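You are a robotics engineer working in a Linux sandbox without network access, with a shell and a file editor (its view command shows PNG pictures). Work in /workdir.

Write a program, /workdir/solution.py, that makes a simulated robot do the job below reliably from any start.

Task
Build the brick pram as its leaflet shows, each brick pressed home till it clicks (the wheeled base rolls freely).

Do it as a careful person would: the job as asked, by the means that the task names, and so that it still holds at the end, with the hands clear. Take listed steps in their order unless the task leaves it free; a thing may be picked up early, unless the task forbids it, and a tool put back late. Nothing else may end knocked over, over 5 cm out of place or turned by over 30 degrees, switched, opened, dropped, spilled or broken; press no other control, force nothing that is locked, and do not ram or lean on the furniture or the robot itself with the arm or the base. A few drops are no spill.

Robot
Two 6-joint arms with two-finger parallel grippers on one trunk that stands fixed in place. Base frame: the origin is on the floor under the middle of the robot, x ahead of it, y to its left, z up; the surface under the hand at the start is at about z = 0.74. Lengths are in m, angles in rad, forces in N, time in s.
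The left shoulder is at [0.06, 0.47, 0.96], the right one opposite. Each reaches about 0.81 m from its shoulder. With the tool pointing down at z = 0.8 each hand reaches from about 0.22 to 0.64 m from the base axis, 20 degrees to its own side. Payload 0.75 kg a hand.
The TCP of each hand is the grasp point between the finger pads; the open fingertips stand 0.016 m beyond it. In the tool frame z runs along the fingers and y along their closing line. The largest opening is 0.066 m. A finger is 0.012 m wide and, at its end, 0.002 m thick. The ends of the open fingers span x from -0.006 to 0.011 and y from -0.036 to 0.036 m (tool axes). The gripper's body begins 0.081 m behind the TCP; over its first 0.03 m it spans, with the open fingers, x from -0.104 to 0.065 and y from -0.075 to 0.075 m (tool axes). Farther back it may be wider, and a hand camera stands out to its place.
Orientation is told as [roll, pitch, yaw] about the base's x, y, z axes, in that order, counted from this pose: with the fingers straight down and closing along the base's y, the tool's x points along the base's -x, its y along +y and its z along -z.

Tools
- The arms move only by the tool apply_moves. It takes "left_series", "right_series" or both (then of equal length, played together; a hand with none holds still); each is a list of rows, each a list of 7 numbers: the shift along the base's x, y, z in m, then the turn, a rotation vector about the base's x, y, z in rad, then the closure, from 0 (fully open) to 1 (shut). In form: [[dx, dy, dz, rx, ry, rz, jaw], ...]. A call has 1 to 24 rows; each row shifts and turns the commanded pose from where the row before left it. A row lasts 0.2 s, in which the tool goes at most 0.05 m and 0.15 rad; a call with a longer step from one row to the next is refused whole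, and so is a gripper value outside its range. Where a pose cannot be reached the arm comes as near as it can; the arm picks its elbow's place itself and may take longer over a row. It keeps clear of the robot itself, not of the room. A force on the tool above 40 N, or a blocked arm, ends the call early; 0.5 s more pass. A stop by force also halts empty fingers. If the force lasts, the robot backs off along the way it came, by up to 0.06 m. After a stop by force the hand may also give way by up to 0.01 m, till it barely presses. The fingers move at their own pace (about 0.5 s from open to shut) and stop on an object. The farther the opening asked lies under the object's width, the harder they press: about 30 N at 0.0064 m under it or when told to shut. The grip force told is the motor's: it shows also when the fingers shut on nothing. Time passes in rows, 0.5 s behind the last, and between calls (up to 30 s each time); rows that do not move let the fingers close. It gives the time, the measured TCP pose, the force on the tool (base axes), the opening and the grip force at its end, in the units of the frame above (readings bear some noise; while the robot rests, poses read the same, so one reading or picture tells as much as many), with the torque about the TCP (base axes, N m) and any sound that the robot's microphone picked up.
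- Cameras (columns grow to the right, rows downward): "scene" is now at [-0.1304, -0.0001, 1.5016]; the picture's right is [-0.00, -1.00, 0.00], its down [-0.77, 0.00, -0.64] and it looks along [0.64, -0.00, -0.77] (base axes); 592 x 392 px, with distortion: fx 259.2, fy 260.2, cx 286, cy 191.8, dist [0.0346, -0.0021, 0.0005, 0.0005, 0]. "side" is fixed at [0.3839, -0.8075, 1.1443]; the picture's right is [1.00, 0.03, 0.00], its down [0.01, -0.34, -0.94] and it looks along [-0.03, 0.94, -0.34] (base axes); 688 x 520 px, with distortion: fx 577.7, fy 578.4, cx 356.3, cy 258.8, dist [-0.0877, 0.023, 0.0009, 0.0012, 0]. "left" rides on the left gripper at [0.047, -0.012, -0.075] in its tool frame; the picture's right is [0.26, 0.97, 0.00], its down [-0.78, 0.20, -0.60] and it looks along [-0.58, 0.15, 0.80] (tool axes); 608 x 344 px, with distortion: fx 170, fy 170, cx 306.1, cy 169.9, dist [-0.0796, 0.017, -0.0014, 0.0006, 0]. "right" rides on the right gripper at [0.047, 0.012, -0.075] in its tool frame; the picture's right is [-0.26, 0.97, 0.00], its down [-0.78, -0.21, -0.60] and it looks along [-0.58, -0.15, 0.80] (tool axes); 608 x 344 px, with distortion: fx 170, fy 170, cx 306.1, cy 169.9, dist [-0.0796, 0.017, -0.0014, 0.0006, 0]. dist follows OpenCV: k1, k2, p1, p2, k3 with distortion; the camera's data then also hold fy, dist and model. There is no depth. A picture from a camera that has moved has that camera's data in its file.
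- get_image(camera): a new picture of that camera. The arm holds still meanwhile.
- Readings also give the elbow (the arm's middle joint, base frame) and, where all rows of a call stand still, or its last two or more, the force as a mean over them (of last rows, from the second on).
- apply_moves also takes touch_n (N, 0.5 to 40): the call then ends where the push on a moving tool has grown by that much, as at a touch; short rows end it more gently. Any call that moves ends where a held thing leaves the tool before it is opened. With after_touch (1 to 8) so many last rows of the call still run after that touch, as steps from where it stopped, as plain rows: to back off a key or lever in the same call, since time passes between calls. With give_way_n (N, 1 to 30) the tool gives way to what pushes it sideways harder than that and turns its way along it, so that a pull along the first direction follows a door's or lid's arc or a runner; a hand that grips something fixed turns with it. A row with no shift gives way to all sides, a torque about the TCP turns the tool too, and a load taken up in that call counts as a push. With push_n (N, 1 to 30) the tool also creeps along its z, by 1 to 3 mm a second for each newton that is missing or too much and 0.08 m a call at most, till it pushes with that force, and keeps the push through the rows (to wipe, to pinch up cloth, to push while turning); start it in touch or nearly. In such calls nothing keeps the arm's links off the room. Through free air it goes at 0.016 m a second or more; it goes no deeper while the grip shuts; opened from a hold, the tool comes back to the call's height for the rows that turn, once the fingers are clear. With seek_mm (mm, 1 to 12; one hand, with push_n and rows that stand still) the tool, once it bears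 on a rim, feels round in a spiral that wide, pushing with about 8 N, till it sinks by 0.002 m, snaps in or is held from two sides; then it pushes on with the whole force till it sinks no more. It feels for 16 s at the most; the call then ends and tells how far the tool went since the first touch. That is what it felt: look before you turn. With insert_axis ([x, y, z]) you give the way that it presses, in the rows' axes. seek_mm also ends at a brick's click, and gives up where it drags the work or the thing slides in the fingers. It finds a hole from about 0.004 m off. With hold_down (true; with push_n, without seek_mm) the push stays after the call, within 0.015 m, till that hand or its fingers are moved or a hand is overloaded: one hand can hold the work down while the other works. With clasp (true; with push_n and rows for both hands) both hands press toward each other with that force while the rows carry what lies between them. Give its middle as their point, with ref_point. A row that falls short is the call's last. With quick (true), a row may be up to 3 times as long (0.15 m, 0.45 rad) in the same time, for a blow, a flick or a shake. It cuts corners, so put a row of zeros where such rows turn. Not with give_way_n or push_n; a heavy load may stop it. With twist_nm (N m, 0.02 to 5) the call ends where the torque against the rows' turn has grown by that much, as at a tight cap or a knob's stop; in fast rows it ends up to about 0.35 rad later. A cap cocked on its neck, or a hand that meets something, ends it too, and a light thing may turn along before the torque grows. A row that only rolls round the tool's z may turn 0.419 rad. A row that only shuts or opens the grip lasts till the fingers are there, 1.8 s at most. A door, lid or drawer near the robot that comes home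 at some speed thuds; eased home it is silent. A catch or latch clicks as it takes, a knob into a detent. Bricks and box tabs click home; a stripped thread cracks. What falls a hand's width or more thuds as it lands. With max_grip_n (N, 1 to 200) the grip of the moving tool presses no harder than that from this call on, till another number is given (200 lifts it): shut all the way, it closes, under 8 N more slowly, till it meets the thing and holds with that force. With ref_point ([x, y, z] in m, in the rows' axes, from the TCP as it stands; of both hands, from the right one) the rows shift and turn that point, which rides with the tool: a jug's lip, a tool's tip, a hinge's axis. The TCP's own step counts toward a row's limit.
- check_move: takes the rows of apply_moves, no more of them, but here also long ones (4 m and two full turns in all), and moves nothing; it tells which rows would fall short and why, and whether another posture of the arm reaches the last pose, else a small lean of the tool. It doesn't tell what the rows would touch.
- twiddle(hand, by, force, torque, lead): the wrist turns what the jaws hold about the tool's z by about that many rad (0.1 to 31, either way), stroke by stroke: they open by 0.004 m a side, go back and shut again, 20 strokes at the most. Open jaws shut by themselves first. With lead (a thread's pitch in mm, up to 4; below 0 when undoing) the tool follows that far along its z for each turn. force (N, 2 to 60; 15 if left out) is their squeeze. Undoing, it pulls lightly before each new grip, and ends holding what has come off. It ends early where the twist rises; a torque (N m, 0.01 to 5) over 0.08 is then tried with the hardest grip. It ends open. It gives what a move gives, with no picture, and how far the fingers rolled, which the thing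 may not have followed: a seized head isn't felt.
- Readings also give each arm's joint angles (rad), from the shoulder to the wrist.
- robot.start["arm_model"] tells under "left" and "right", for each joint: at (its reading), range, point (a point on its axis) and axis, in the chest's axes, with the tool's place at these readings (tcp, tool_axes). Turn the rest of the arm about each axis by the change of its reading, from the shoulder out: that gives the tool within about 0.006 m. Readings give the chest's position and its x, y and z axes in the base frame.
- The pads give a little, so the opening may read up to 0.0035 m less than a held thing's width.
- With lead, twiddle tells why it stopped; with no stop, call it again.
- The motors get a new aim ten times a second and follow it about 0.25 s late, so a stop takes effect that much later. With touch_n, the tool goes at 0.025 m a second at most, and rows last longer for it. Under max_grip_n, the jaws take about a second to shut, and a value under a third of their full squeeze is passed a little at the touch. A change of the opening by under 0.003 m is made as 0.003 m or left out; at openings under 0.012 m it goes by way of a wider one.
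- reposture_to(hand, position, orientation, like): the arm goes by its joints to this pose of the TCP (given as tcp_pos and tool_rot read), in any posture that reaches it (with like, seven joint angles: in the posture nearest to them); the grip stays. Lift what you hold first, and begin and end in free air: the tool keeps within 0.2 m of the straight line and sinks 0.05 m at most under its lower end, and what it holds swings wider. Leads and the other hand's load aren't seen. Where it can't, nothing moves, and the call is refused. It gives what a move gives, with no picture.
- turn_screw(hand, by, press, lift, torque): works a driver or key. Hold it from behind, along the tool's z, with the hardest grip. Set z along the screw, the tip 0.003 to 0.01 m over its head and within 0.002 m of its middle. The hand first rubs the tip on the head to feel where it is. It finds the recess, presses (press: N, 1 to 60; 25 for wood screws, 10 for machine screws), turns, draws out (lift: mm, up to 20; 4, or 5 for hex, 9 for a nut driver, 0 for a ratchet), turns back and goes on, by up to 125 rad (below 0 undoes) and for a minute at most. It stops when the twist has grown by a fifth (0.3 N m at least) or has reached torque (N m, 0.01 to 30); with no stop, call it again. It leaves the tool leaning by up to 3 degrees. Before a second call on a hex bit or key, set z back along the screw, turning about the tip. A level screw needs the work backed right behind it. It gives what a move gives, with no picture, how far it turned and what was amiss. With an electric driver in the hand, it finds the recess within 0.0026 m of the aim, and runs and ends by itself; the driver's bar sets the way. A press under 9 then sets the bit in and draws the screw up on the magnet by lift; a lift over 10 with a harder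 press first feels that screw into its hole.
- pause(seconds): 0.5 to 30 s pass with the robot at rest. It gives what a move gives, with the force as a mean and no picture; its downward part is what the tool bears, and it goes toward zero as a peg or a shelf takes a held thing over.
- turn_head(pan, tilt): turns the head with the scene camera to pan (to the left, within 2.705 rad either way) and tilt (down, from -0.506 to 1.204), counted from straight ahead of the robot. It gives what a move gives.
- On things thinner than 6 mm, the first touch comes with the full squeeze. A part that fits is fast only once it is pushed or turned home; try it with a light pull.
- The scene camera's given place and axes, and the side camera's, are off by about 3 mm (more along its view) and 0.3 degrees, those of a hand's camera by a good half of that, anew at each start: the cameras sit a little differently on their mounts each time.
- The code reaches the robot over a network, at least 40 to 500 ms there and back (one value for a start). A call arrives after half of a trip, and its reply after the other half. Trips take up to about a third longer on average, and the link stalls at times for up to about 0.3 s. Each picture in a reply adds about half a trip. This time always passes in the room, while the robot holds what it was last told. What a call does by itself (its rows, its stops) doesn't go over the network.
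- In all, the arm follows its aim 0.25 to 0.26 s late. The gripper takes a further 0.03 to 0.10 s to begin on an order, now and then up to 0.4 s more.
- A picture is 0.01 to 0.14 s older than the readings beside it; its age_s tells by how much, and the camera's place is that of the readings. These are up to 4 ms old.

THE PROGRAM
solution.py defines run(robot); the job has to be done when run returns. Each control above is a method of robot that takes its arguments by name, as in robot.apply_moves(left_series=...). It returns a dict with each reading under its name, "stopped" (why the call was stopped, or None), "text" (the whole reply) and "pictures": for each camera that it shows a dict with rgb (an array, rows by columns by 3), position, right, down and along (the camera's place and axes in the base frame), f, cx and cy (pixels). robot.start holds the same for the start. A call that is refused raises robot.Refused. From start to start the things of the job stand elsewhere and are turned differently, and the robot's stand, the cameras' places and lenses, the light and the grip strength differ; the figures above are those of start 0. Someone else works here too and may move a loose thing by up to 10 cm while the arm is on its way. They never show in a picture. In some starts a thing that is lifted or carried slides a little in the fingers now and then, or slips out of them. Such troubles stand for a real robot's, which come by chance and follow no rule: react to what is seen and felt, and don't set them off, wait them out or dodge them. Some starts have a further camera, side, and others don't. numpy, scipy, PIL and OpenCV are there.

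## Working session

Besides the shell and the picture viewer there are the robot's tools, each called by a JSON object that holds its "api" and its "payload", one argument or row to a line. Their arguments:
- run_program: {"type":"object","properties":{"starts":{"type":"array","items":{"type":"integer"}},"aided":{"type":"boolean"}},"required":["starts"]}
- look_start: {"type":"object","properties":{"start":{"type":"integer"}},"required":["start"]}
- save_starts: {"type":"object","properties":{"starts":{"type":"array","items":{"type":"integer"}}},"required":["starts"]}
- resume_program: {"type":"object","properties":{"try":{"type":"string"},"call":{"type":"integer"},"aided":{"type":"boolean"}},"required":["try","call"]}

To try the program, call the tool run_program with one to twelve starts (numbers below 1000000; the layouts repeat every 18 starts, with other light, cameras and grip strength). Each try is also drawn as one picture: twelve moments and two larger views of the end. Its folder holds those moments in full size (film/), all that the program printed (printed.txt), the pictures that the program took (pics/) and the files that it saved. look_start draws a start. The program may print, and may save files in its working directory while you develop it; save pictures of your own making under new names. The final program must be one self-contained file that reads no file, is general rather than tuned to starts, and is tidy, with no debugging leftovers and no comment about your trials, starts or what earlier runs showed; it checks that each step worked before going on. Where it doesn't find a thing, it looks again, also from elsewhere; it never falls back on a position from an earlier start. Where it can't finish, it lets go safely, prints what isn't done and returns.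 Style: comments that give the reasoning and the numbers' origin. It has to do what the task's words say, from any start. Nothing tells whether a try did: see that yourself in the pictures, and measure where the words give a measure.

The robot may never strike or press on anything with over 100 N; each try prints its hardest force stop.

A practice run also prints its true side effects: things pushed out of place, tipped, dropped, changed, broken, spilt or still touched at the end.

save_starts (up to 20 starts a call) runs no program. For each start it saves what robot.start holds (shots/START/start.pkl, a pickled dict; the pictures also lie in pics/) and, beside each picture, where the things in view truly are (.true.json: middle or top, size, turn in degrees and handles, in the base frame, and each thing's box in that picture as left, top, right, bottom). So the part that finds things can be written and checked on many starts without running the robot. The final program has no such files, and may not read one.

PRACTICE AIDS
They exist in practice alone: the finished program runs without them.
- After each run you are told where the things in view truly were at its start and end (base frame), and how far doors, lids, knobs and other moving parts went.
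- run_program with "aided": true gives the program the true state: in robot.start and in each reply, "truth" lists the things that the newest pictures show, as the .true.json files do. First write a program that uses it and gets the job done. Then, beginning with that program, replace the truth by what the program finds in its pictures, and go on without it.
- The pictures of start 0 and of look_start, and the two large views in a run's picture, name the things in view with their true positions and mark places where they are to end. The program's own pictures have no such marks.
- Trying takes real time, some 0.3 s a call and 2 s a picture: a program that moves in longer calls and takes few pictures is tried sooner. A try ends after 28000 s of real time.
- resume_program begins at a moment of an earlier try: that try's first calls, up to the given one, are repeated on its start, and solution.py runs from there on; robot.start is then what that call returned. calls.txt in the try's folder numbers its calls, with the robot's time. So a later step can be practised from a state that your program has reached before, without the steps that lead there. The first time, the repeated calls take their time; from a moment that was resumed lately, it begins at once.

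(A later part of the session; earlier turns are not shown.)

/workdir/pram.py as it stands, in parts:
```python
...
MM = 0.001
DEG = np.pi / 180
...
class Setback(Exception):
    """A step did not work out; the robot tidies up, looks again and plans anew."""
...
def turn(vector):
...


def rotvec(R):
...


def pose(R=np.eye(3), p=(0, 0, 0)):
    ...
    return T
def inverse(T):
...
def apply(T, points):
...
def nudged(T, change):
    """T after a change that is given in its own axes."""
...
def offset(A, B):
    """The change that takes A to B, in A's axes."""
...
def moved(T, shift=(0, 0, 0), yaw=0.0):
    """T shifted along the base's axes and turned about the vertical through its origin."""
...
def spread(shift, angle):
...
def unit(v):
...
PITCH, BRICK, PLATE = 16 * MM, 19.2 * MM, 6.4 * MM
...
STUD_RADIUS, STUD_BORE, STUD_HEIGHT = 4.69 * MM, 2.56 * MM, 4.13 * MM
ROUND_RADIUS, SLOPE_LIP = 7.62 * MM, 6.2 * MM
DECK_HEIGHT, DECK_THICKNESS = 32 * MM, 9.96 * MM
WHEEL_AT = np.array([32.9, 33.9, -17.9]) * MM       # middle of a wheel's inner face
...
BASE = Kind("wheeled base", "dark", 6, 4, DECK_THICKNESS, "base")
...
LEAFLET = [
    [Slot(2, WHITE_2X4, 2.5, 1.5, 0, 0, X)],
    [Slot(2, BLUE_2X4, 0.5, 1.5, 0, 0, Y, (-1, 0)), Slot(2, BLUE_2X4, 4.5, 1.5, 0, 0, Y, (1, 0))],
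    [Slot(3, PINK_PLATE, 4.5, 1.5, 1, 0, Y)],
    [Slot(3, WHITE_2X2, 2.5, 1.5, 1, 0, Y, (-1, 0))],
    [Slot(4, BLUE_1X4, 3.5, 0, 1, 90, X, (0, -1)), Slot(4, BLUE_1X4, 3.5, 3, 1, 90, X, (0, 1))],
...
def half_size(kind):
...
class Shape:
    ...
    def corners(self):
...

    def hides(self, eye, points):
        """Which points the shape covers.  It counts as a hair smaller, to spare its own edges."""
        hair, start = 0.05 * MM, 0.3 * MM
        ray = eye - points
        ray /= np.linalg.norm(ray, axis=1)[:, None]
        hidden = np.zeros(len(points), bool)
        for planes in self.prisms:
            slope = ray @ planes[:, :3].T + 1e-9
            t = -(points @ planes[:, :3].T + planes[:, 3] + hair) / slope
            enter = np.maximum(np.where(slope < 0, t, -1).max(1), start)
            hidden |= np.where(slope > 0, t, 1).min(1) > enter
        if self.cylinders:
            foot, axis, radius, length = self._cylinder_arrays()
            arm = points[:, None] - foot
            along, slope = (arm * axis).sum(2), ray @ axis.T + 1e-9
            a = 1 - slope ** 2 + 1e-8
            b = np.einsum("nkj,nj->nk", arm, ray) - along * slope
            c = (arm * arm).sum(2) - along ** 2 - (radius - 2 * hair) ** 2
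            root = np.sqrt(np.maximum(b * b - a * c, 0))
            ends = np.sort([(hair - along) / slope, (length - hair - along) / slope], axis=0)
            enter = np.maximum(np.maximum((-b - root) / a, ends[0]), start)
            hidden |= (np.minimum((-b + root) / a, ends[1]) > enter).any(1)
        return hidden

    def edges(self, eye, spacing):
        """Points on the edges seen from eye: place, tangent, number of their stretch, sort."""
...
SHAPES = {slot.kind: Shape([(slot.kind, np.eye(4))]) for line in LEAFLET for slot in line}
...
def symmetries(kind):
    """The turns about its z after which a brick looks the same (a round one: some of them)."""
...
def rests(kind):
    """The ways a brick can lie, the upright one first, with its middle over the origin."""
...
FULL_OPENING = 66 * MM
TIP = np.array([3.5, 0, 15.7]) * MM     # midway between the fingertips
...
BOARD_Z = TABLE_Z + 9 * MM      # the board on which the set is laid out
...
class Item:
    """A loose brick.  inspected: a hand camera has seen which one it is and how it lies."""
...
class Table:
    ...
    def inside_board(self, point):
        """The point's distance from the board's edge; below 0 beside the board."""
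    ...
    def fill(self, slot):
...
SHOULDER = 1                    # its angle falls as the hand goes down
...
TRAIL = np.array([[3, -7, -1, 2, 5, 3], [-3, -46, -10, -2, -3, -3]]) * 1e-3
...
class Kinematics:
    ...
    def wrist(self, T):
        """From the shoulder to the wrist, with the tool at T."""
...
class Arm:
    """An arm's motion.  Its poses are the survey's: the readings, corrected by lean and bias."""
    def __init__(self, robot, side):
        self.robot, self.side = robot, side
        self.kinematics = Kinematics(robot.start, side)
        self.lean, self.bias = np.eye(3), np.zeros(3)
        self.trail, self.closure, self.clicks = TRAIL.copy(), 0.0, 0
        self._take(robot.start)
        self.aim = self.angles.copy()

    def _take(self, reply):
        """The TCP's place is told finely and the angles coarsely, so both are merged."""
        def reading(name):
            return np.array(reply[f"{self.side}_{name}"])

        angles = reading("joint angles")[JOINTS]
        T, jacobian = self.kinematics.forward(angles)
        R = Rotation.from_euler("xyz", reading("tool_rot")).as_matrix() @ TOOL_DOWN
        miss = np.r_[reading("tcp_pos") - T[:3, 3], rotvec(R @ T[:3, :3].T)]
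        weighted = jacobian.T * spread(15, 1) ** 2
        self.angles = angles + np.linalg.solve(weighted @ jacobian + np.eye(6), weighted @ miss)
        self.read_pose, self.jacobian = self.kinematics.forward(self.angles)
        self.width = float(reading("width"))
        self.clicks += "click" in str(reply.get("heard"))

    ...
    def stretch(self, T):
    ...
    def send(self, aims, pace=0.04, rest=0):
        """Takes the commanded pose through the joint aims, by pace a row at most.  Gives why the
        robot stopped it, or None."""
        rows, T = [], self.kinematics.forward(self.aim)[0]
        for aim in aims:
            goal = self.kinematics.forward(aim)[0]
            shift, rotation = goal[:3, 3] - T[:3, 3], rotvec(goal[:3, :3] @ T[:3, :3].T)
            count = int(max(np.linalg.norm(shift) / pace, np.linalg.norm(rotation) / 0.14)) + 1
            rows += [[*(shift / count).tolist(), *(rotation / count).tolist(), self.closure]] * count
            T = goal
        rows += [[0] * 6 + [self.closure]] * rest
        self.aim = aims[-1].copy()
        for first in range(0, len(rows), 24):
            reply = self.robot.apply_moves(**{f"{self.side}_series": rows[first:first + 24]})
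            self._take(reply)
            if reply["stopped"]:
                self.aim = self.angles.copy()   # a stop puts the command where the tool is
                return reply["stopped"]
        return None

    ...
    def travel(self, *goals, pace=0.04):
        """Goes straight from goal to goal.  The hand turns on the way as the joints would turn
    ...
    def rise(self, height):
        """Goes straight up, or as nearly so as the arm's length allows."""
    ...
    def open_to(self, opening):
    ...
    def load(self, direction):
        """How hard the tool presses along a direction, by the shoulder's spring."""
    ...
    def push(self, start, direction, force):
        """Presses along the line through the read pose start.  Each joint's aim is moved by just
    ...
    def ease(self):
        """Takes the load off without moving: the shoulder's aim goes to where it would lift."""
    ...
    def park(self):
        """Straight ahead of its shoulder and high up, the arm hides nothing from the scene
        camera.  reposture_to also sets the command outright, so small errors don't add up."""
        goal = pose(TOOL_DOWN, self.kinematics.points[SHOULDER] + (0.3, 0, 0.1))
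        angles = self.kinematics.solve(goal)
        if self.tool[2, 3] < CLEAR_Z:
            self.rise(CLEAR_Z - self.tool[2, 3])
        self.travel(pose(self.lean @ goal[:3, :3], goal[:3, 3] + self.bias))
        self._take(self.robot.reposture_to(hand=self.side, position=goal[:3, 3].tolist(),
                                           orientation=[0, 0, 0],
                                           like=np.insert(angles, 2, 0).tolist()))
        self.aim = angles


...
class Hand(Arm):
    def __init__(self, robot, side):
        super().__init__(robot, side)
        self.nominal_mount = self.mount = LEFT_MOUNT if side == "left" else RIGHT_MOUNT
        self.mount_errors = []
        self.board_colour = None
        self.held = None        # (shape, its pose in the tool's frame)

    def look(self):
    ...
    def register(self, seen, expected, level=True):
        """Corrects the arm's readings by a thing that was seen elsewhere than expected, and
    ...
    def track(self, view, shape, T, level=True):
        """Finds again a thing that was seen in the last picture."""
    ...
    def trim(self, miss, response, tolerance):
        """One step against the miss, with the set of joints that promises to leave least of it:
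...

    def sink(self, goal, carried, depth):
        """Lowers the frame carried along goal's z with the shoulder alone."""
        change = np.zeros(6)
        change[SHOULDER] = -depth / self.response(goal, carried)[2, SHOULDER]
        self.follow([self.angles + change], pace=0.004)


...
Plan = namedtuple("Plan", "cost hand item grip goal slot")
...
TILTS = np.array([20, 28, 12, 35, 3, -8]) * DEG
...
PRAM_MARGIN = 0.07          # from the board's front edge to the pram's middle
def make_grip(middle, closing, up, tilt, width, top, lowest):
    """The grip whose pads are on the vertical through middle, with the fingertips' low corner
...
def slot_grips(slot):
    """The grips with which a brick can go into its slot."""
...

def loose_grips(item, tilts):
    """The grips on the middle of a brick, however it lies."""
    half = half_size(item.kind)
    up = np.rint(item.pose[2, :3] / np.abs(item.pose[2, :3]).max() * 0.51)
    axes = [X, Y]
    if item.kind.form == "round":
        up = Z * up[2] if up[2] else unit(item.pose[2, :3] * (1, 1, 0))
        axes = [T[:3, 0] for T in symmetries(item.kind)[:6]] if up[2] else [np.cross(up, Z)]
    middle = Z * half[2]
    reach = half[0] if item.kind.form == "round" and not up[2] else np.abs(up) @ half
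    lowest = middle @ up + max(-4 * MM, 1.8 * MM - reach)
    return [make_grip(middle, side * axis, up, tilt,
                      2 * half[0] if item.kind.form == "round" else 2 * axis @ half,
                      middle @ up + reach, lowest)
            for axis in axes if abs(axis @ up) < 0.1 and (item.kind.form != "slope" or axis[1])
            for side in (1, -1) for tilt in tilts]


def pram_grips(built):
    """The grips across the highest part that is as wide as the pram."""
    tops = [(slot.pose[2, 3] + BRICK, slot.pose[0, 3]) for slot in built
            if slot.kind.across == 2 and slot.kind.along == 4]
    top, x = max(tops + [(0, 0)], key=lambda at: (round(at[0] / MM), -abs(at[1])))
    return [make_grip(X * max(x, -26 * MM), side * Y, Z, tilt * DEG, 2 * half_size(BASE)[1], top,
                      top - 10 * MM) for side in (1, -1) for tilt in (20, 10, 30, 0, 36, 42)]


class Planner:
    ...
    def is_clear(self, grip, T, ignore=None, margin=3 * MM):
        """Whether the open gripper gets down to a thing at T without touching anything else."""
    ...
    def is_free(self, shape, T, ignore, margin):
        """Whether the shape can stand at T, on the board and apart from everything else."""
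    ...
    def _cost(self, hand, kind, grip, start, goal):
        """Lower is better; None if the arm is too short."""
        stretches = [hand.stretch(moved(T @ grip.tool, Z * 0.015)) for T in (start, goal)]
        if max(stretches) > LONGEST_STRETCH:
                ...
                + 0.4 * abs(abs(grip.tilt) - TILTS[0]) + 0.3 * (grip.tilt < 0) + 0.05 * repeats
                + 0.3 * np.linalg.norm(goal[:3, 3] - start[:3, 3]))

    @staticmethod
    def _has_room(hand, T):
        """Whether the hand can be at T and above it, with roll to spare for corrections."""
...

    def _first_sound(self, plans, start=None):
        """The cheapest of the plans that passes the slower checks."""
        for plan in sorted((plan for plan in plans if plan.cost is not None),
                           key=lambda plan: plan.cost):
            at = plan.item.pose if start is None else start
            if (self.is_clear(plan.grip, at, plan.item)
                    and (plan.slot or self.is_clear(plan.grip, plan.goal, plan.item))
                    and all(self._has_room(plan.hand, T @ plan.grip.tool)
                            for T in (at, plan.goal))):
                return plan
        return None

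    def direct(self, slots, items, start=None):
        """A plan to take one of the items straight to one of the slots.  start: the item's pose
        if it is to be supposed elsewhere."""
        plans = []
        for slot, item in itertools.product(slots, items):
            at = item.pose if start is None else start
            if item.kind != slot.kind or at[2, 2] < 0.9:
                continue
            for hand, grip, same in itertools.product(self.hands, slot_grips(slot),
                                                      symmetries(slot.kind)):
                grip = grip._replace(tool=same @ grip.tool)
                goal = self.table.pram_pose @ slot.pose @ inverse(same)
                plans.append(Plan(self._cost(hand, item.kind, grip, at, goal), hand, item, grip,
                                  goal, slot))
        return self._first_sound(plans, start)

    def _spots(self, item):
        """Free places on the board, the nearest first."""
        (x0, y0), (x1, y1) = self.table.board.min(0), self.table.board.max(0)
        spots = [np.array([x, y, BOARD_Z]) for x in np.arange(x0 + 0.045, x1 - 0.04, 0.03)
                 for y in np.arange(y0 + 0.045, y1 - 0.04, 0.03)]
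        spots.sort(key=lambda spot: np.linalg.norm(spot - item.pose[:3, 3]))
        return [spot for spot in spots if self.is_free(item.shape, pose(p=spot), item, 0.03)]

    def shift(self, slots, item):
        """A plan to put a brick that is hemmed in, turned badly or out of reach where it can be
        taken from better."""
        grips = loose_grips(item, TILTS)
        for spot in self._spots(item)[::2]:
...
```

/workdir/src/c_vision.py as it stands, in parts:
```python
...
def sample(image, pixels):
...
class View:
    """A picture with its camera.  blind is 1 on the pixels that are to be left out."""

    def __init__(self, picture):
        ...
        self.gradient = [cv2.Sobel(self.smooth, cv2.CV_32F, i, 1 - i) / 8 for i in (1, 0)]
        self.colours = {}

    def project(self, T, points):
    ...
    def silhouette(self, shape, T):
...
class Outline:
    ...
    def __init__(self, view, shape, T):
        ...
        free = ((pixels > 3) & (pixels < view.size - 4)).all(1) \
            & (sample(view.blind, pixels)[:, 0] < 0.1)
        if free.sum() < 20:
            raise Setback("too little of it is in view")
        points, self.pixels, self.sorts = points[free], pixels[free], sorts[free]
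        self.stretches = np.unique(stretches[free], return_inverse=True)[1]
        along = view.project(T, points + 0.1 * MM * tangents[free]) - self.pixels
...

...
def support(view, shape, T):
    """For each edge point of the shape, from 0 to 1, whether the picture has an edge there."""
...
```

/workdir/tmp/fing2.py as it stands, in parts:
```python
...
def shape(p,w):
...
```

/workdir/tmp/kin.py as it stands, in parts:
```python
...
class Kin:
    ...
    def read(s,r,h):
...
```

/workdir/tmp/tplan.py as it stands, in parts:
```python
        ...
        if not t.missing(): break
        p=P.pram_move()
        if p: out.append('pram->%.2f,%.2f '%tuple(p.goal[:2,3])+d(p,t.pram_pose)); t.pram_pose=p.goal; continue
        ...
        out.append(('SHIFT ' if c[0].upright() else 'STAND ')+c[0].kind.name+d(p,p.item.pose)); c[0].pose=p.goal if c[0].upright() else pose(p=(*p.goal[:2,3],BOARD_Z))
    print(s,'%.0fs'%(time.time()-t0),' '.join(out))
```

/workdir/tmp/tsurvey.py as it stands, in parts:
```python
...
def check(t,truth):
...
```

```bash
cd /workdir; python - <<'E'
s=open('src/g_plan.py').read()
a=s.index("    def _first_sound"); 
s=s[:a]+'''    def _first_sound(self, plans, start=None):
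        """The cheapest of the plans that passes the slower checks.  start: the thing's pose, if
        it is not the item's."""
        for plan in sorted((plan for plan in plans if plan.cost is not None),
                           key=lambda plan: plan.cost):
            at = plan.item.pose if start is None else start
            if (self.is_clear(plan.grip, at, plan.item)
                    and (plan.slot or self.is_clear(plan.grip, plan.goal, plan.item))
                    and all(self._has_room(plan.hand, T @ plan.grip.tool)
                            for T in (at, plan.goal))):
                return plan
        return None

    def direct(self, slots, items, start=None):
        """A plan to take one of the upright items straight to one of the slots."""
        plans = []
        for slot, item in itertools.product(slots, items):
            at = item.pose if start is None else start
            for hand, grip, same in itertools.product(self.hands, slot_grips(slot),
                                                      symmetries(slot.kind)):
                grip = grip._replace(tool=same @ grip.tool)
                goal = self.table.pram_pose @ slot.pose @ inverse(same)
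                plans.append(Plan(self._cost(hand, item.kind, grip, at, goal), hand, item, grip,
                                  goal, slot))
        return self._first_sound(plans, start)

    def free_spots(self, item, near):
        """The free places on the board for an item, the nearest first."""
        (x0, y0), (x1, y1) = self.table.board.min(0), self.table.board.max(0)
        spots = [np.array([x, y, BOARD_Z]) for x in np.arange(x0 + 0.045, x1 - 0.04, 0.04)
                 for y in np.arange(y0 + 0.045, y1 - 0.04, 0.04)]
        spots.sort(key=lambda spot: np.linalg.norm(spot - near[:3, 3]))
        return (spot for spot in spots if self.is_free(item.shape, pose(p=spot), item, 0.025))

    @staticmethod
    def set_on(item, R, spot):
        """The pose of an item that is turned by R, with its middle over a spot that it touches."""
        T = pose(R, spot - R[:, 2] * item.kind.height / 2)
        return moved(T, Z * (spot[2] - apply(T, item.shape.corners())[:, 2].min()))

    def shift(self, item, helps):
        """A plan to put a brick that is hemmed in, turned badly or out of reach elsewhere, at a
        pose that helps."""
        grips = loose_grips(item.kind, item.pose, TILTS)
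        level = turn(np.cross(item.pose[:3, :3] @ resting_axis(item.kind, item.pose), Z))
        for spot in self.free_spots(item, item.pose):
            plans = []
            for yaw in np.arange(-135, 181, 45) * DEG:
                goal = self.set_on(item, turn(Z * yaw) @ level @ item.pose[:3, :3], spot)
                if self.is_free(item.shape, goal, item, 0.02) and helps(goal):
                    plans += [Plan(self._cost(hand, item.kind, grip, item.pose, goal), hand, item,
                                   grip, goal, None) for hand in self.hands for grip in grips]
            plan = self._first_sound(plans)
            if plan:
                return plan
        return None

    def stand_up(self, item, start):
        """A plan to give a fallen brick a quarter turn toward upright: the hand takes it leaning
        one way and puts it down leaning the other way.  The gripper's body allows 40 degrees each
        way; the brick drops the rest by itself."""
        grips = [grip for grip in loose_grips(item.kind, start, np.array([40, -40]) * DEG)
                 if (start[:3, :3] @ turn(grip.tool[:3, 1] * -2 * grip.tilt))[2, 2]
                 > start[2, 2] + 0.5 and self.is_clear(grip, start, item)]
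        for spot in itertools.islice(self.free_spots(item, start), 12 if grips else 0):
            plans = []
            for grip, hand, yaw in itertools.product(grips, self.hands, range(-150, 181, 30)):
                R = turn(Z * yaw * DEG) @ start[:3, :3] @ turn(grip.tool[:3, 1] * -2 * grip.tilt)
                goal = self.set_on(item, R, spot)
                if self.is_free(item.shape, goal, item, 0.02):
                    plans.append(Plan(self._cost(hand, item.kind, grip, start, goal), hand, item,
                                      grip, goal, None))
            plan = self._first_sound(plans, start)
            if plan:
                return plan
        return None

    def pram_move(self, gain):
        """A plan to bring the pram to where both arms reach it best.  None if it stands safely
        and would not come nearer by gain."""
        table = self.table

        def farthest(T):
            return max(np.linalg.norm((T[:3, 3] - hand.kinematics.points[SHOULDER])[:2])
                       for hand in self.hands)

        front = max(table.board[:, 0].min() + PRAM_MARGIN, 0.33)   # hands stay off the platform
        goals = sorted((pose(p=(front + x, y, BOARD_Z + DECK_HEIGHT))
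                        for x in np.arange(0, 0.16, 0.015) for y in np.arange(-0.15, 0.16, 0.015)),
                       key=farthest)
        T = table.pram_pose
        wheels = [apply(T, WHEEL_AT * (i, j, 1)) for i in (-1, 1) for j in (-1.3, 1.3)]
        safe = min(map(table.inside_board, wheels)) > 12 * MM and T[0, 0] > np.cos(20 * DEG)
        for goal in goals:
            if safe and farthest(T) < max(0.56, farthest(goal) + gain):
                return None
            if self.is_free(table.pram, goal, table.pram, 0.03):
                plan = self._first_sound(
                    [Plan(self._cost(hand, BASE, grip, T, goal), hand, table.pram, grip, goal, None)
                     for hand in self.hands for grip in pram_grips(table.built)], T)
                if plan:
                    return plan
        return None

    def next_plan(self):
        """What to do next, or None if the next brick isn't seen or can't be had."""
        slots = next(filter(None, ([slot for slot in line if slot not in self.table.built]
                                   for line in LEAFLET)))
        items = [item for item in self.table.items if item.kind == slots[0].kind]
        upright = [item for item in items if item.upright()]
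        # Once it carries bricks, the pram is moved only if it has got well out of place.
        plan = self.pram_move(0.07 if self.table.built else 0.02) or self.direct(slots, upright)
        for item in items:
            if item.upright():
                plan = plan or self.shift(item, lambda T: self.direct(slots, [item], T))
            else:
                plan = plan or self.stand_up(item, item.pose) \\
                    or self.shift(item, lambda T: self.stand_up(item, T))
        return plan or (self.pram_move(0.01) if items else None)


'''
a=s.index("def loose_grips"); b=s.index("def pram_grips")
s=s[:a]+'''def resting_axis(kind, T):
    """Which way is up in the frame of a brick that lies at T."""
    up = T[2, :3]
    if kind.form == "round" and abs(up[2]) < 0.7:
        return unit(up * (1, 1, 0))
    return np.sign(up) * (np.abs(up) == np.abs(up).max())


def loose_grips(kind, T, tilts):
    """The grips on the middle of a brick, however it lies."""
    half, up = half_size(kind), resting_axis(kind, T)
    middle, reach = Z * half[2], np.abs(up) @ half
    axes = [(axis, 2 * axis @ half) for axis in ((Y,) if kind.form == "slope" else (X, Y))]
    if kind.form == "round":
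        axes = [(same[:3, 0], 2 * ROUND_RADIUS) for same in symmetries(kind)[:6]]
        if not up[2]:
            axes, reach = [(np.cross(up, Z), 2 * ROUND_RADIUS)], ROUND_RADIUS
    lowest = middle @ up + max(-4.5 * MM, 1.8 * MM - reach)
    return [make_grip(middle, side * axis, up, tilt, width, middle @ up + reach, lowest)
            for axis, width in axes if abs(axis @ up) < 0.1 for side in (1, -1) for tilt in tilts]


'''+s[b:]
s=s.replace("+ 0.3 * np.linalg.norm(goal[:3, 3] - start[:3, 3]))","+ 0.3 * np.linalg.norm(goal[:3, 3] - start[:3, 3])\n                + 0.005 * np.linalg.norm(offset(start, goal)[3:]))")
s=s.replace("0.005 * np.linalg.norm(offset(start, goal)[3:]))","0.005 * (3 - np.trace(start[:3, :3].T @ goal[:3, :3])))")
open('src/g_plan.py','w').write(s)

s=open('src/b_shapes.py').read()
s=s.replace('''    def hides(self, eye, points):
        """Which points the shape covers.  It counts as a hair smaller, to spare its own edges."""
        hair, start = 0.05 * MM, 0.3 * MM
''','''    def hides(self, eye, points, margin=0.0):
        """Which points the shape covers, grown by margin.  It counts as a hair smaller, to spare
        its own edges."""
        hair, start = 0.05 * MM - margin, 0.3 * MM
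''').replace("(radius - 2 * hair) ** 2","(radius - hair - 0.05 * MM) ** 2")
open('src/b_shapes.py','w').write(s)
s=open('src/c_vision.py').read()
s=s.replace('''    """A picture with its camera.  blind is 1 on the pixels that are to be left out."""''','''    """A picture with its camera.  blind is 1 on the pixels that are to be left out; screens are
    the things (shape, pose, margin) that may stand before what is looked for."""''')
s=s.replace("        self.colours = {}\n","        self.colours, self.screens = {}, []\n")
s=s.replace('''            & (sample(view.blind, pixels)[:, 0] < 0.1)
''','''            & (sample(view.blind, pixels)[:, 0] < 0.1)
        for screen, at, margin in view.screens:
            free &= ~screen.hides(apply(inverse(at), view.pose[:3, 3]),
                                  apply(inverse(at) @ T, points), margin)
''')
open('src/c_vision.py','w').write(s)
s=open('src/e_arm.py').read()
s=s.replace("self.trail, self.closure, self.clicks = TRAIL.copy(), 0.0, 0","self.trail, self.closure, self.clicks, self.parked = TRAIL.copy(), 0.0, 0, False")
s=s.replace("        self.aim = aims[-1].copy()\n","        self.aim, self.parked = aims[-1].copy(), False\n")
s=s.replace("        self.aim = angles\n","        self.aim, self.parked = angles, True\n")
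s=s.replace('''        self.width = float(reading("width"))
''','''        self.width, self.force = float(reading("width")), np.linalg.norm(reading("ft_force"))
''')
open('src/e_arm.py','w').write(s)
s=open('src/f_hand.py').read()
s=s.replace("        self.held = None        # (shape, its pose in the tool's frame)\n","        self.held = None        # the pose of the thing in the fingers, in the tool's frame\n")
s=s.replace('''    def sink(self, goal''','''    def line_up(self, sight, drop, tolerance, rounds):
        """Trims till the miss is within the tolerance.  sight(again) gives the goal and the frame
        carried, from a new picture if again."""
        for count in range(rounds + 1):
            miss, response = self.miss(*sight(count > 0), drop)
            if (np.abs(miss) < tolerance).all():
                return True
            if count < rounds:
                self.trim(miss, response, tolerance)
        return False

    def sink(self, goal''')
open('src/f_hand.py','w').write(s)
E
cat > src/h_skills.py <<'E'
# ---------------------------------------------------------------------------------------------
# Picking up and putting down
# ---------------------------------------------------------------------------------------------

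CARRY_HEIGHT = 0.04     # over the loose bricks, yet so low that one that slips stays near


def tolerance(x, y, z, *angles):
    """From millimetres and degrees."""
    return np.r_[np.array([x, y, z]) * MM, np.array(angles) * DEG]


class Pickup:
    """Takes a loose brick or the pram with the planned grip."""

    def __init__(self, table, plan):
        self.table, self.hand, self.grip, self.item = table, plan.hand, plan.grip, plan.item
        self.is_pram = plan.item is table.pram
        self.shape = table.pram if self.is_pram else plan.item.shape
        self.pose = table.pram_pose if self.is_pram else plan.item.pose
        # A brick on the board's edge may lie aslant, and then tells nothing of where down is.
        sides = [table.inside_board(corner) for corner in apply(self.pose, self.shape.corners())]
        self.level = min(sides) > 3 * MM or max(sides) < -3 * MM
        # A level frame between the fingertips: x toward the camera, y along the closing line.
        self.tips = pose(turn(Y * -self.grip.tilt) @ np.diag([1, -1, -1]), TIP)

    def goal(self, height=0.0):
        return self.pose @ self.grip.tool @ self.tips @ pose(p=Z * height)

    def go(self, height, pace=0.012):
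        self.hand.travel(self.goal(height) @ inverse(self.tips), pace=pace)

    def sight(self, height, again=True):
        if again:
            view = self.hand.look()
            self.pose = self.hand.track(view, self.shape, self.pose, self.level)
            if spot(view, self.shape, self.pose, [0], MM).fill < 0.3:
                raise Setback("it is no longer where it was")
        return self.goal(height), self.tips

    def run(self):
        hand, grip = self.hand, self.grip
        self.come_near()
        above = grip.entry + STUD_HEIGHT + 4 * MM
        for _ in range(4):
            self.go(above)
            miss, _ = hand.miss(*self.sight(above))
            if (np.abs(miss) < tolerance(3, 2.2, 3, 2.5, 3, 3)).all():
                break
        else:
            raise Setback("the hand does not settle over it")
        if grip.opening < FULL_OPENING:
            hand.open_to(grip.opening)
        else:
            self.thread()
        self.go(0, pace=0.004)
        self.sight(0)
        depth = 0.8 if grip.entry < 6 * MM else 1.3
        if not hand.line_up(lambda again: self.sight(0, again), 0,
                            tolerance(2, 3, depth, 2.5, 3, 4), 4):
            raise Setback("the fingers do not get down beside it")
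        miss, _ = hand.miss(self.goal(), self.tips)
        hand.open_to(0)
        if abs(hand.width + MM - grip.width) > 3 * MM:      # the pads give by about 1 mm
            raise Setback("the fingers did not close on it")
        # The pads have centred it and set it square to their closing line.
        hand.held = nudged(self.tips, -miss * (1, 0, 1, 0, 1, 0)) @ inverse(self.tips) \
            @ inverse(grip.tool)
        hand.rise(CARRY_HEIGHT + BOARD_Z - self.table.level(self.pose[:3, 3]))

    def come_near(self):
        """Goes to 3 cm over the thing and finds it there."""
        hand = self.hand
        if hand.closure:
            hand.open_to(FULL_OPENING)
        near = self.goal(self.grip.entry + 0.03) @ inverse(self.tips)
        path = [moved(near, Z * 0.05), near]
        if hand.stretch(path[0]) > 0.595:
            path[0][:3, 3] -= 0.03 * unit(hand.kinematics.wrist(near) * (1, 1, 0))
        hand.travel(*path)
        view = hand.look()
        if self.is_pram or self.item.inspected:
            sighting = spot(view, self.shape, self.pose, np.arange(-18, 19, 6) * DEG, 0.035)
            if sighting.fill < 0.4:
                raise Setback("it is not where it was")
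            seen = locate(view, self.shape, sighting.pose, spread(6 * MM, 4 * DEG))
        else:
            seen = self.inspect(view)
        self.pose = hand.register(seen, self.pose, self.level)

    def inspect(self, view):
        """From afar, bricks of one colour look alike and a fallen one like an upright one.  Here
        each is tried against the edges.  Gives the pose if the brick is as planned."""
        item = self.item
        foot = np.r_[item.middle()[:2], self.table.level(item.middle())]
        kinds = dict.fromkeys(slot.kind for slot in self.table.missing()
                              if slot.kind.colour == item.kind.colour)
        guesses = []
        for kind in kinds:
            for rest in rests(kind):
                span = 360 // len(symmetries(kind)) if abs(rest[2, 2]) > 0.9 else 360
                for first in range(0, span, 90):
                    yaws = np.arange(first, min(span, first + 90), 15) * DEG
                    guesses.append((kind, spot(view, SHAPES[kind], pose(p=foot) @ rest, yaws, 0.03)))
        most = max(sighting.score for _, sighting in guesses)
        fits = []
        for kind, sighting in guesses:
            if sighting.score > 0.8 * most and sighting.fill > 0.4:
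                T = spot(view, SHAPES[kind], sighting.pose, np.arange(-9, 10, 3) * DEG, 0.006).pose
                T = locate(view, SHAPES[kind], T, spread(6 * MM, (4 if self.level else 7) * DEG))
                fits.append(((support(view, SHAPES[kind], T) - 0.45).sum(), kind, T, sighting.pose))
        if not fits:
            raise Setback("it is not where it was")
        _, kind, seen, resting = max(fits, key=lambda fit: fit[0])
        seen, resting = min(((seen @ same, resting @ same) for same in symmetries(kind)),
                            key=lambda pair: -np.trace(pair[0][:3, :3].T @ item.pose[:3, :3]))
        as_planned = kind == item.kind and np.linalg.norm(offset(item.pose, seen)[3:]) < 30 * DEG
        found = Item(kind, resting, inspected=True)
        found.pose = moved(resting, (item.middle() - found.middle()) * (1, 1, 0))
        self.table.items[self.table.items.index(item)] = self.item = found
        if not as_planned:
            raise Setback(f"from close by it is a {kind.name} that lies otherwise")
        self.pose = found.pose
        return seen

    def thread(self):
        """Across four studs the open fingers have only 1.2 mm to spare on each side."""
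        inside, drop = self.grip.entry - 2 * MM, 5 * MM
        for _ in range(6):
            self.hand.line_up(lambda again: self.sight(inside, again), drop,
                              tolerance(2, 0.5, 1.6, 1.2, 2.5, 1.8), 6)
            miss, _ = self.hand.miss(self.goal(inside), self.tips)
            self.hand.sink(self.goal(), self.tips, miss[2] + 1.5 * MM)
            miss, _ = self.hand.miss(*self.sight(inside))
            if miss[2] < 0.8 * MM and abs(miss[1]) < 1.8 * MM:
                return
            self.go(inside + drop)
            self.sight(inside)
        raise Setback("the fingers do not get over its ends")


def check_hold(hand, grip):
    if hand.width < grip.width - 4 * MM:
        hand.held = None
        raise Setback("it slipped out of the fingers")


def let_go(hand, opening):
    hand.ease()
    hand.open_to(opening)
    hand.held = None
    hand.rise(0.03)


def put_down(hand, grip, goal):
    """Sets the held thing on the board, by feel, as its height there is known only roughly."""
    tool = goal @ inverse(hand.held)
    here = hand.tool
    height = max(here[2, 3], tool[2, 3] + CARRY_HEIGHT)
    hand.travel(moved(here, Z * (height - here[2, 3])), moved(tool, Z * (height - tool[2, 3])),
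                pace=0.025)
    hand.travel(moved(tool, Z * 10 * MM), pace=0.012)
    for _ in range(8):
        check_hold(hand, grip)
        hand.travel(moved(hand.tool, Z * -4 * MM), pace=0.003)
        if hand.load(-Z) > 4:
            break
    let_go(hand, grip.opening)


# ---------------------------------------------------------------------------------------------
# Fitting a brick
# ---------------------------------------------------------------------------------------------

# The height of a brick over its seat while it stands on the studs, and once these have entered
# it.  They enter only within about 0.45 mm of the right place.
ON_STUDS, ENTERED = 4.3 * MM, 3.3 * MM


class Fitting:
    """Takes the held brick to its slot and presses it home."""

    def __init__(self, table, plan):
        self.table, self.hand, self.grip, self.slot = table, plan.hand, plan.grip, plan.slot
        self.shape = SHAPES[plan.slot.kind]
        self.pram_pose = table.pram_pose
        # Turns the brick's frame so that it has the pram's axes when the brick is in place.
        self.square = pose(plan.goal[:3, :3].T @ table.pram_pose[:3, :3])

    def seat(self, height=0.0, aside=(0, 0)):
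        return self.pram_pose @ pose(p=self.slot.pose[:3, 3] + (*aside, height))

    def carried(self):
        return self.hand.held @ self.square

    def gap(self):
        return offset(self.seat(), self.hand.tool @ self.carried())

    def see_brick(self, view, sigma):
        hand = self.hand
        check_hold(hand, self.grip)
        view.screens = [(self.table.pram, self.pram_pose, 0)]
        seen = locate(view, self.shape, hand.tool @ hand.held, sigma)
        hand.held = inverse(hand.tool) @ seen
        view.screens = [(self.shape, seen, 0.7 * MM)]
        return seen

    def look(self):
        view = self.hand.look()
        self.see_brick(view, spread(1.5 * MM, 1.5 * DEG))
        self.pram_pose = self.hand.track(view, self.table.pram, self.pram_pose)

    def run(self):
        self.come_near()
        berth = self.slot.berth
        for height, aside, limit in ((BRICK + 9 * MM if berth.any() else 14 * MM, 3 * MM, 2),
                                     (8 * MM, 1.5 * MM, 1.5)):
            for _ in range(4):
                goal = self.seat(height, berth * aside)
                self.hand.travel(goal @ inverse(self.carried()), pace=0.008)
                self.look()
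                miss = self.gap() - np.r_[berth * aside, height, 0, 0, 0]
                if (np.abs(miss) < tolerance(limit, limit, 3, *[limit] * 3)).all():
                    break
            else:
                raise Setback("the brick does not settle over its place")
        for _ in range(25):
            if self.land() and self.press():
                return self.leave()
            self.hand.ease()
            self.hand.sink(self.seat(), self.carried(), self.gap()[2] - ON_STUDS - 2.5 * MM)
            self.look()
        raise Setback("the brick does not go onto its studs")

    def come_near(self):
        """Carries the brick low as far as it can, then over the pram, and finds that."""
        hand, pram = self.hand, self.table.pram
        self.see_brick(hand.look(), spread(2.6 * MM, 3 * DEG))
        height = max(pram.corners()[:, 2].max() - self.slot.pose[2, 3], 0) + 24 * MM
        over = self.seat(height) @ inverse(self.carried())
        away = (hand.tool[:3, 3] - over[:3, 3]) * (1, 1, 0)
        path = [moved(over, unit(away) * min(0.1, np.linalg.norm(away))), over]
        if np.linalg.norm(away) > 0.18:
            path.insert(0, moved(over, unit(away) * 0.16 + Z * (hand.tool[2, 3] - over[2, 3])))
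        hand.travel(*path, pace=0.03)
        view = hand.look()
        seen = self.see_brick(view, spread(2.6 * MM, 3 * DEG))
        blind = view.blind
        view.blind = np.maximum(blind, view.silhouette(self.shape, seen))
        sighting = spot(view, pram, self.pram_pose, np.arange(-12, 13, 4) * DEG, 0.03)
        if sighting.fill < 0.2:
            raise Setback("the pram is not where it was")
        view.blind = blind
        self.pram_pose = hand.register(locate(view, pram, sighting.pose, spread(6 * MM, 4 * DEG)),
                                       self.pram_pose)

    def land(self):
        """One try at getting the studs to enter.  Along x the brick has to be right before it
        touches, since the pram then rolls along with it; across, it can slide on the studs."""
        hand = self.hand

        def sight(again):
            if again:
                self.look()
            return self.seat(ON_STUDS), self.carried()

        hand.line_up(sight, 2 * MM, tolerance(0.28, 0.8, 1.3, 0.6, 0.6, 0.5), 8)
        hand.sink(self.seat(), self.carried(), self.gap()[2] - ENTERED + 1.2 * MM)
        for _ in range(6):
            self.look()
            gap = self.gap()
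            if gap[2] < (ON_STUDS + ENTERED) / 2:
                return True
            if hand.load(-Z) < 1.5:
                hand.send([hand.aim - np.eye(6)[SHOULDER] * 0.003], rest=1)
            elif abs(gap[0]) > 0.6 * MM:
                return False
            else:
                slide = -gap[1] - np.sign(gap[1]) * 0.6 * MM
                hand.step(np.eye(6)[0] * slide / hand.response(self.seat(), self.carried())[1, 0])
        return False

    def press(self):
        """Presses harder step by step till the click."""
        hand = self.hand
        start, clicks = hand.read_pose, hand.clicks
        for force in range(6, 48, 4):
            stopped = hand.push(start, -Z, force)
            self.look()
            if hand.clicks > clicks:
                return True
            if stopped or (force > 12 and self.gap()[2] > ON_STUDS - 0.3 * MM):
                break
        return False

    def leave(self):
        hand, grip = self.hand, self.grip
        # Beside a plate the fingertips stand between studs and have little room.
        let_go(hand, grip.width + 3.5 * MM if self.slot.kind.height == PLATE else grip.opening)
        self.table.fill(self.slot)
        self.table.pram_pose = hand.track(hand.look(), self.table.pram, self.pram_pose)


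E
cat > src/i_main.py <<'E'
# ---------------------------------------------------------------------------------------------
# The whole job
# ---------------------------------------------------------------------------------------------

MOST_SETBACKS = 12      # without a brick fitted in between


class Builder:
    def __init__(self, robot):
        self.robot = robot
        self.hands = [Hand(robot, "left"), Hand(robot, "right")]
        self.table = Table()
        self.planner = Planner(self.table, self.hands)

    def survey(self):
        for hand in self.hands:
            if not hand.parked:
                hand.park()
        self.table.survey(View(self.robot.get_image(camera="scene")["pictures"]["scene"]))

    def carry_out(self, plan):
        pickup = Pickup(self.table, plan)
        pickup.run()
        if plan.slot:
            Fitting(self.table, plan).run()
            print(f"Fitted the {plan.slot}.")
            return
        put_down(plan.hand, plan.grip, plan.goal)
        if pickup.is_pram:
            self.table.pram_pose = plan.goal
        else:
            pickup.item.inspected = False

    def tidy_up(self, plan):
        """After a setback: puts a held brick back on the board and takes the hand away."""
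        hand = plan.hand
        if hand.held is not None and hand.width > plan.grip.width - 4 * MM:
            hand.ease()
            hand.rise(0.05)
            put_down(hand, plan.grip, plan.item.pose)
        else:
            let_go(hand, plan.grip.opening)

    def run(self):
        self.robot.turn_head(pan=0.0, tilt=0.98)    # the middle of the table, from the head
        setbacks = 0
        while self.table.missing() and setbacks < MOST_SETBACKS:
            plan = None
            try:
                self.survey()
                plan = self.planner.next_plan()
                if plan is None:
                    raise Setback("the next brick is not in view or out of reach")
                self.carry_out(plan)
                setbacks = 0 if plan.slot else setbacks + 0.5
            except Setback as setback:
                print(f"Setback at the {self.table.missing()[0]}: {setback}.")
                setbacks += 1
                if plan:
                    kind = BASE if plan.item is self.table.pram else plan.item.kind
                    self.planner.failures.append((plan.hand, kind, plan.grip))
                    self.tidy_up(plan)
        for hand in self.hands:
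            if not hand.parked:
                hand.park()
        missing = self.table.missing()
        print("Not fitted: " + ", ".join(map(str, missing)) if missing else "The pram is built.")


def run(robot):
    Builder(robot).run()
E
sh build.sh; python - <<'E'
s=open('/workdir/tmp/tplan.py').read()
a=s.index("        p=P.pram_move()"); b=s.index("    print(s,")
s=s[:a]+'''        p=P.next_plan()
        if not p: out.append('STUCK'); break
        if p.item is t.pram: out.append('pram->%.2f,%.2f '%tuple(p.goal[:2,3])+d(p,t.pram_pose)); t.pram_pose=p.goal
        elif p.slot: out.append('.'); t.fill(p.slot); t.items.remove(p.item)
        else: out.append('MOVE '+p.item.kind.name+d(p,p.item.pose)+' up %.2f'%p.goal[2,2]); p.item.pose=p.goal if p.goal[2,2]<0.9 or p.goal[2,2]>0.999 else pose(p=(*p.goal[:2,3],BOARD_Z))
'''+s[b:]
open('/workdir/tmp/tplan.py','w').write(s)
E
python tmp/tplan.py 7 11 13
cat > tmp/dev.py <<'E'
"""dev wrapper: logging around pram.py"""
import sys,pickle,time,traceback,builtins
sys.path.insert(0,'/workdir'); sys.path.insert(0,'/workdir/tmp')
import numpy as np, pram
from pram import *
np.set_printoptions(precision=2,suppress=True,linewidth=220)
LOG=[]; TR=None; CNT=dict(move=0,pic=0,calls=0); STATE={}
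def tr(*a): builtins.print(*a,file=TR,flush=True)
def f6(d): return ' '.join('%6.2f'%x for x in np.r_[d[:3]*1e3,d[3:]/DEG])
class Rob:
    def __init__(s,r): s.r=r; s.start=r.start; s.Refused=r.Refused
    def __getattr__(s,n):
        f=getattr(s.r,n)
        def g(**k):
            r=f(**k); CNT['calls']+=1
            if n=='get_image':
                CNT['pic']+=1; STATE['pic']=r['pictures'][k['camera']]; STATE['truth']=r.get('truth'); STATE['cam']=k['camera']
            else:
                CNT['move']+=1
                ex=[l for l in r['text'].split('\n') if l.strip() and not l.startswith(('left_','right_','chest','head','clock','left joints','right joints'))]
                if ex: tr('     !!',CNT['calls'],n,ex)
            STATE['clock']=r.get('clock',STATE.get('clock'))
            return r
        return g
def wrap(cls,name,pre=None,post=None):
    f=getattr(cls,name)
    def g(*a,**k):
        if pre: pre(*a,**k)
        r=f(*a,**k)
        if post: post(r,*a,**k)
        return r
    setattr(cls,name,g)
def keyof(shape):
    for k,v in SHAPES.items():
        if v is shape: return k.name
    return 'pram' if shape.patches else 'fingers'
_loc=pram.locate
def locate(view,shape,guess,sigma,*a,**k):
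    T=_loc(view,shape,guess,sigma,*a,**k)
    LOG.append(('loc',dict(call=CNT['calls'],cam=STATE['cam'],key=keyof(shape),built=[(x.kind.name,x.pose) for x in STATE['B'].table.built],guess=guess,sigma=sigma,T=T,vpose=view.pose,screens=[(keyof(a),b,c) for a,b,c in view.screens],width=STATE.get('w'),tool=STATE.get('tool'))))
    return T
pram.locate=locate
def prelook(h): STATE['w']=h.width; STATE['tool']=h.tool
def postlook(v,h): LOG.append(('look',dict(call=CNT['calls'],side=h.side,angles=h.angles,aim=h.aim,read=h.read_pose,lean=h.lean,bias=h.bias,mount=h.mount,width=h.width,truth=STATE['truth'])))
wrap(Hand,'look',prelook,postlook)
wrap(Hand,'register',post=lambda r,h,seen,exp,level=True:LOG.append(('reg',dict(call=CNT['calls'],side=h.side,angles=h.angles,aim=h.aim,read=h.read_pose,lean=h.lean,bias=h.bias,level=level,T=r,phase=STATE.get('phase')))))
wrap(Hand,'_calibrate',post=lambda r,h,v:tr('   mount',h.side,f6(h.mount_errors[-1])))
def ptrim(h,miss,resp,tol): STATE['q']=h.angles
_step=Arm.step
def step(h,c):
    q=h.angles; _step(h,c); tr('       step',' '.join('%5.1f/%5.1f'%(a*1e3,b*1e3) if a else '     .     ' for a,b in zip(c,h.angles-q)))
Arm.step=step
wrap(Hand,'sink',pre=lambda h,g,c,d:tr('       sink %.1f'%(d*1e3)))
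wrap(Arm,'push',post=lambda r,h,s,d,f:tr('       push',f,'read %.1f load %.1f'%(h.force,h.load(d)),'drift',(h.read_pose[:3,3]-s[:3,3])*1e3,'clicks',h.clicks))
def psight(r,p,height,again=True):
    if again: tr('    %d pick'%CNT['calls'],f6(offset(p.goal(),p.hand.tool@p.tips)),' lean',rotvec(p.hand.lean)/DEG,'bias',p.hand.bias*1e3)
wrap(Pickup,'sight',post=psight)
wrap(Pickup,'come_near',post=lambda r,p:tr('    %d near'%CNT['calls'],'entry %.1f'%(p.grip.entry*1e3),'level',p.level,' lean',rotvec(p.hand.lean)/DEG,'bias',p.hand.bias*1e3))
def plook(r,f,*a): tr('    %d gap '%CNT['calls'],f6(f.gap()),'load %4.1f'%f.hand.load(-Z),' held',f6(offset(inverse(f.grip.tool),f.hand.held)),' lean',rotvec(f.hand.lean)[:2]/DEG)
wrap(Fitting,'look',post=plook); wrap(Fitting,'come_near',post=plook)
wrap(Fitting,'land',post=lambda r,f:tr('   land ->',r))
wrap(Fitting,'run',pre=lambda f:STATE.update(phase='fit')); wrap(Pickup,'run',pre=lambda f:STATE.update(phase='pick'))
def pplan(B,plan):
    T=plan.goal@plan.grip.tool
    tr('== call %d real %.0fs: %s %s -> %s tilt %d camside %s stretch %d'%(CNT['calls'],time.time()-STATE['t0'],plan.hand.side,getattr(plan.item,'kind',BASE).name,plan.slot and plan.slot.pose[:3,3]*1e3,round(plan.grip.tilt/DEG),T[:2,0].round(1),plan.hand.stretch(T)*1e3))
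wrap(Builder,'carry_out',pre=pplan)
def psurvey(r,B):
    t=B.table; pickle.dump((LOG,),open('log.pkl','wb'))
    pickle.dump(dict(built=[(i,j) for i,l in enumerate(LEAFLET) for j,x in enumerate(l) if x in t.built],pram_pose=t.pram_pose,hands=[{k:getattr(h,k) for k in('lean','bias','aim','mount','mount_errors','trail','closure','board_colour')} for h in B.hands]),open('state_%d.pkl'%CNT['calls'],'wb'))
    if STATE['truth']:
        import tsurvey; tr('  survey',CNT['calls'],tsurvey.check(t,STATE['truth']))
    else: tr('  survey',CNT['calls'],len(t.items),'/',len(t.missing()),t.pram_pose[:2,3]*1e3)
wrap(Builder,'survey',post=psurvey)
def run(robot,stop_after=99,max_setbacks=None,resume=None):
    global TR
    TR=open('trace.txt','w'); STATE['t0']=time.time(); STATE['truth']=None
    if max_setbacks: pram.MOST_SETBACKS=max_setbacks
    def pr(*a):
        tr('>>',*a)
        if not str(a[0]).startswith('Fitted'): builtins.print(CNT['calls'],*a)
    pram.print=pr
    B=STATE['B']=Builder(Rob(robot))
    if resume:
        S=pickle.load(open(resume,'rb')); CNT['calls']=int(resume.split('_')[-1][:-4])
        for i,j in S['built']: B.table.fill(LEAFLET[i][j])
        B.table.pram_pose=S['pram_pose']
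        for h,d in zip(B.hands,S['hands']): h.__dict__.update(d)
    class Done(Exception): pass
    def chk(b):
        if len(b.table.built)>=stop_after: raise Done
    wrap(Builder,'survey',pre=chk)
    try: B.run()
    except Done: pass
    except Exception: tr(traceback.format_exc()); builtins.print(traceback.format_exc()[-600:])
    finally:
        pickle.dump((LOG,),open('log.pkl','wb')); builtins.print('built',len(B.table.built),CNT,'%.0fs'%(time.time()-STATE['t0']))
E
cat > solution.py <<'E'
import sys; sys.path.insert(0,'/workdir/tmp')
import dev
def run(robot): dev.run(robot,stop_after=3,max_setbacks=3)
E
```

```text
7 1s pram->0.36,-0.00 R+20X(477,521) . . . . . . . . . . . MOVE yellow roundR+20Y(226,224) up 0.00 MOVE yellow roundR+40y(296,278) up 0.98 . . .
11 0s pram->0.46,-0.00 R+42X(567,535) . . MOVE blue 2x4R+20Y(504,464) up 1.00 . . . . . . . . . . . .
13 0s pram->0.36,-0.08 R+20X(470,452) . . . . . . . . . . . . . .
```

{"api": "run_program", "payload": {
  "starts": [0],
  "aided": true
}}

```text
start 0: the program ran to its end; ended at 773 s after 722 calls; force stops 1, the hardest at 64 N; side effects: pram is still touched; pram is still touched; picture: runs/018_start0/film.png
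truly, at the start (base frame, m): dark grey wheeled base middle [0.416, 0.023, 0.767], turned 2.0 degrees; blue two-by-four brick middle [0.403, -0.299, 0.761], turned 98.0 degrees; white two-by-four brick middle [0.327, 0.243, 0.761], turned 92.0 degrees; blue two-by-four brick middle [0.391, 0.215, 0.761], turned 94.0 degrees; white two-by-two brick middle [0.389, 0.363, 0.761], turned 95.0 degrees; pink two-by-two building plate middle [0.394, 0.296, 0.754], turned 87.0 degrees; blue one-by-four brick middle [0.423, -0.217, 0.761], turned 138.0 degrees; blue one-by-four brick middle [0.279, -0.152, 0.761], turned 92.0 degrees; red two-by-four brick middle [0.406, -0.145, 0.761], turned 93.0 degrees; red two-by-four brick middle [0.326, 0.342, 0.761], turned 93.0 degrees; red two-by-four sloped brick middle [0.338, -0.15, 0.761], turned 3.0 degrees; yellow round brick middle [0.269, 0.369, 0.761], turned -90.0 degrees; yellow round brick middle [0.276, -0.222, 0.761], turned 115.0 degrees; yellow one-by-four brick middle [0.27, 0.192, 0.761], turned 92.0 degrees; black one-by-four building plate middle [0.269, 0.293, 0.754], turned -90.0 degrees; toy wheel middle [0.381, 0.063, 0.763], turned to 0.0 degrees (shut 0.0, open 360.0)
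truly, at the end (base frame, m): dark grey wheeled base middle [0.388, 0.018, 0.767], turned 5.0 degrees; blue two-by-four brick middle [0.403, -0.299, 0.761], turned 98.0 degrees; white two-by-four brick middle [0.35, 0.243, 0.809], turned 72.0 degrees; blue two-by-four brick middle [0.391, 0.215, 0.761], turned 94.0 degrees; white two-by-two brick middle [0.389, 0.363, 0.761], turned 95.0 degrees; pink two-by-two building plate middle [0.394, 0.296, 0.754], turned 87.0 degrees; blue one-by-four brick middle [0.423, -0.218, 0.761], turned 138.0 degrees; blue one-by-four brick middle [0.279, -0.152, 0.761], turned 92.0 degrees; red two-by-four brick middle [0.406, -0.145, 0.761], turned 93.0 degrees; red two-by-four brick middle [0.326, 0.342, 0.761], turned 93.0 degrees; red two-by-four sloped brick middle [0.338, -0.15, 0.761], turned 3.0 degrees; yellow round brick middle [0.269, 0.369, 0.761], turned -90.0 degrees; yellow round brick middle [0.276, -0.222, 0.761], turned 115.0 degrees; yellow one-by-four brick middle [0.27, 0.192, 0.761], turned 92.0 degrees; black one-by-four building plate middle [0.273, 0.289, 0.754], turned -89.0 degrees; toy wheel middle [0.352, 0.056, 0.763], turned to -45.4 degrees (shut 0.0, open 360.0)
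truly, parts that move: toy wheel turns from 0 (shut) to 360 (open) degrees: 0 at the start, -45.4 to 556.3 on the way, -45.4 at the end
717 Setback at the white 2x4 of step 2: too little of it is in view.
^^^^^^^^^^^^^^^^^^^^^^^^^^
  File "/workdir/pram.py", line 1489, in put_down
    hand.travel(moved(tool, Z * 10 * MM), pace=0.012)
    ~~~~~~~~~~~^^^^^^^^^^^^^^^^^^^^^^^^^^^^^^^^^^^^^^
  File "/workdir/pram.py", line 915, in travel
    self.follow(path, pace)
    ~~~~~~~~~~~^^^^^^^^^^^^
  File "/workdir/pram.py", line 887, in follow
    raise Setback(f"the {self.side} arm was stopped: {stopped}")
pram.Setback: the left arm was stopped: stopped in row 8 (left hand): the force on the tool passed its limit at 64 N (the readings are from after the stop); the commanded pose is now the measured one

built 0 {'move': 396, 'pic': 326, 'calls': 722} 946s
```

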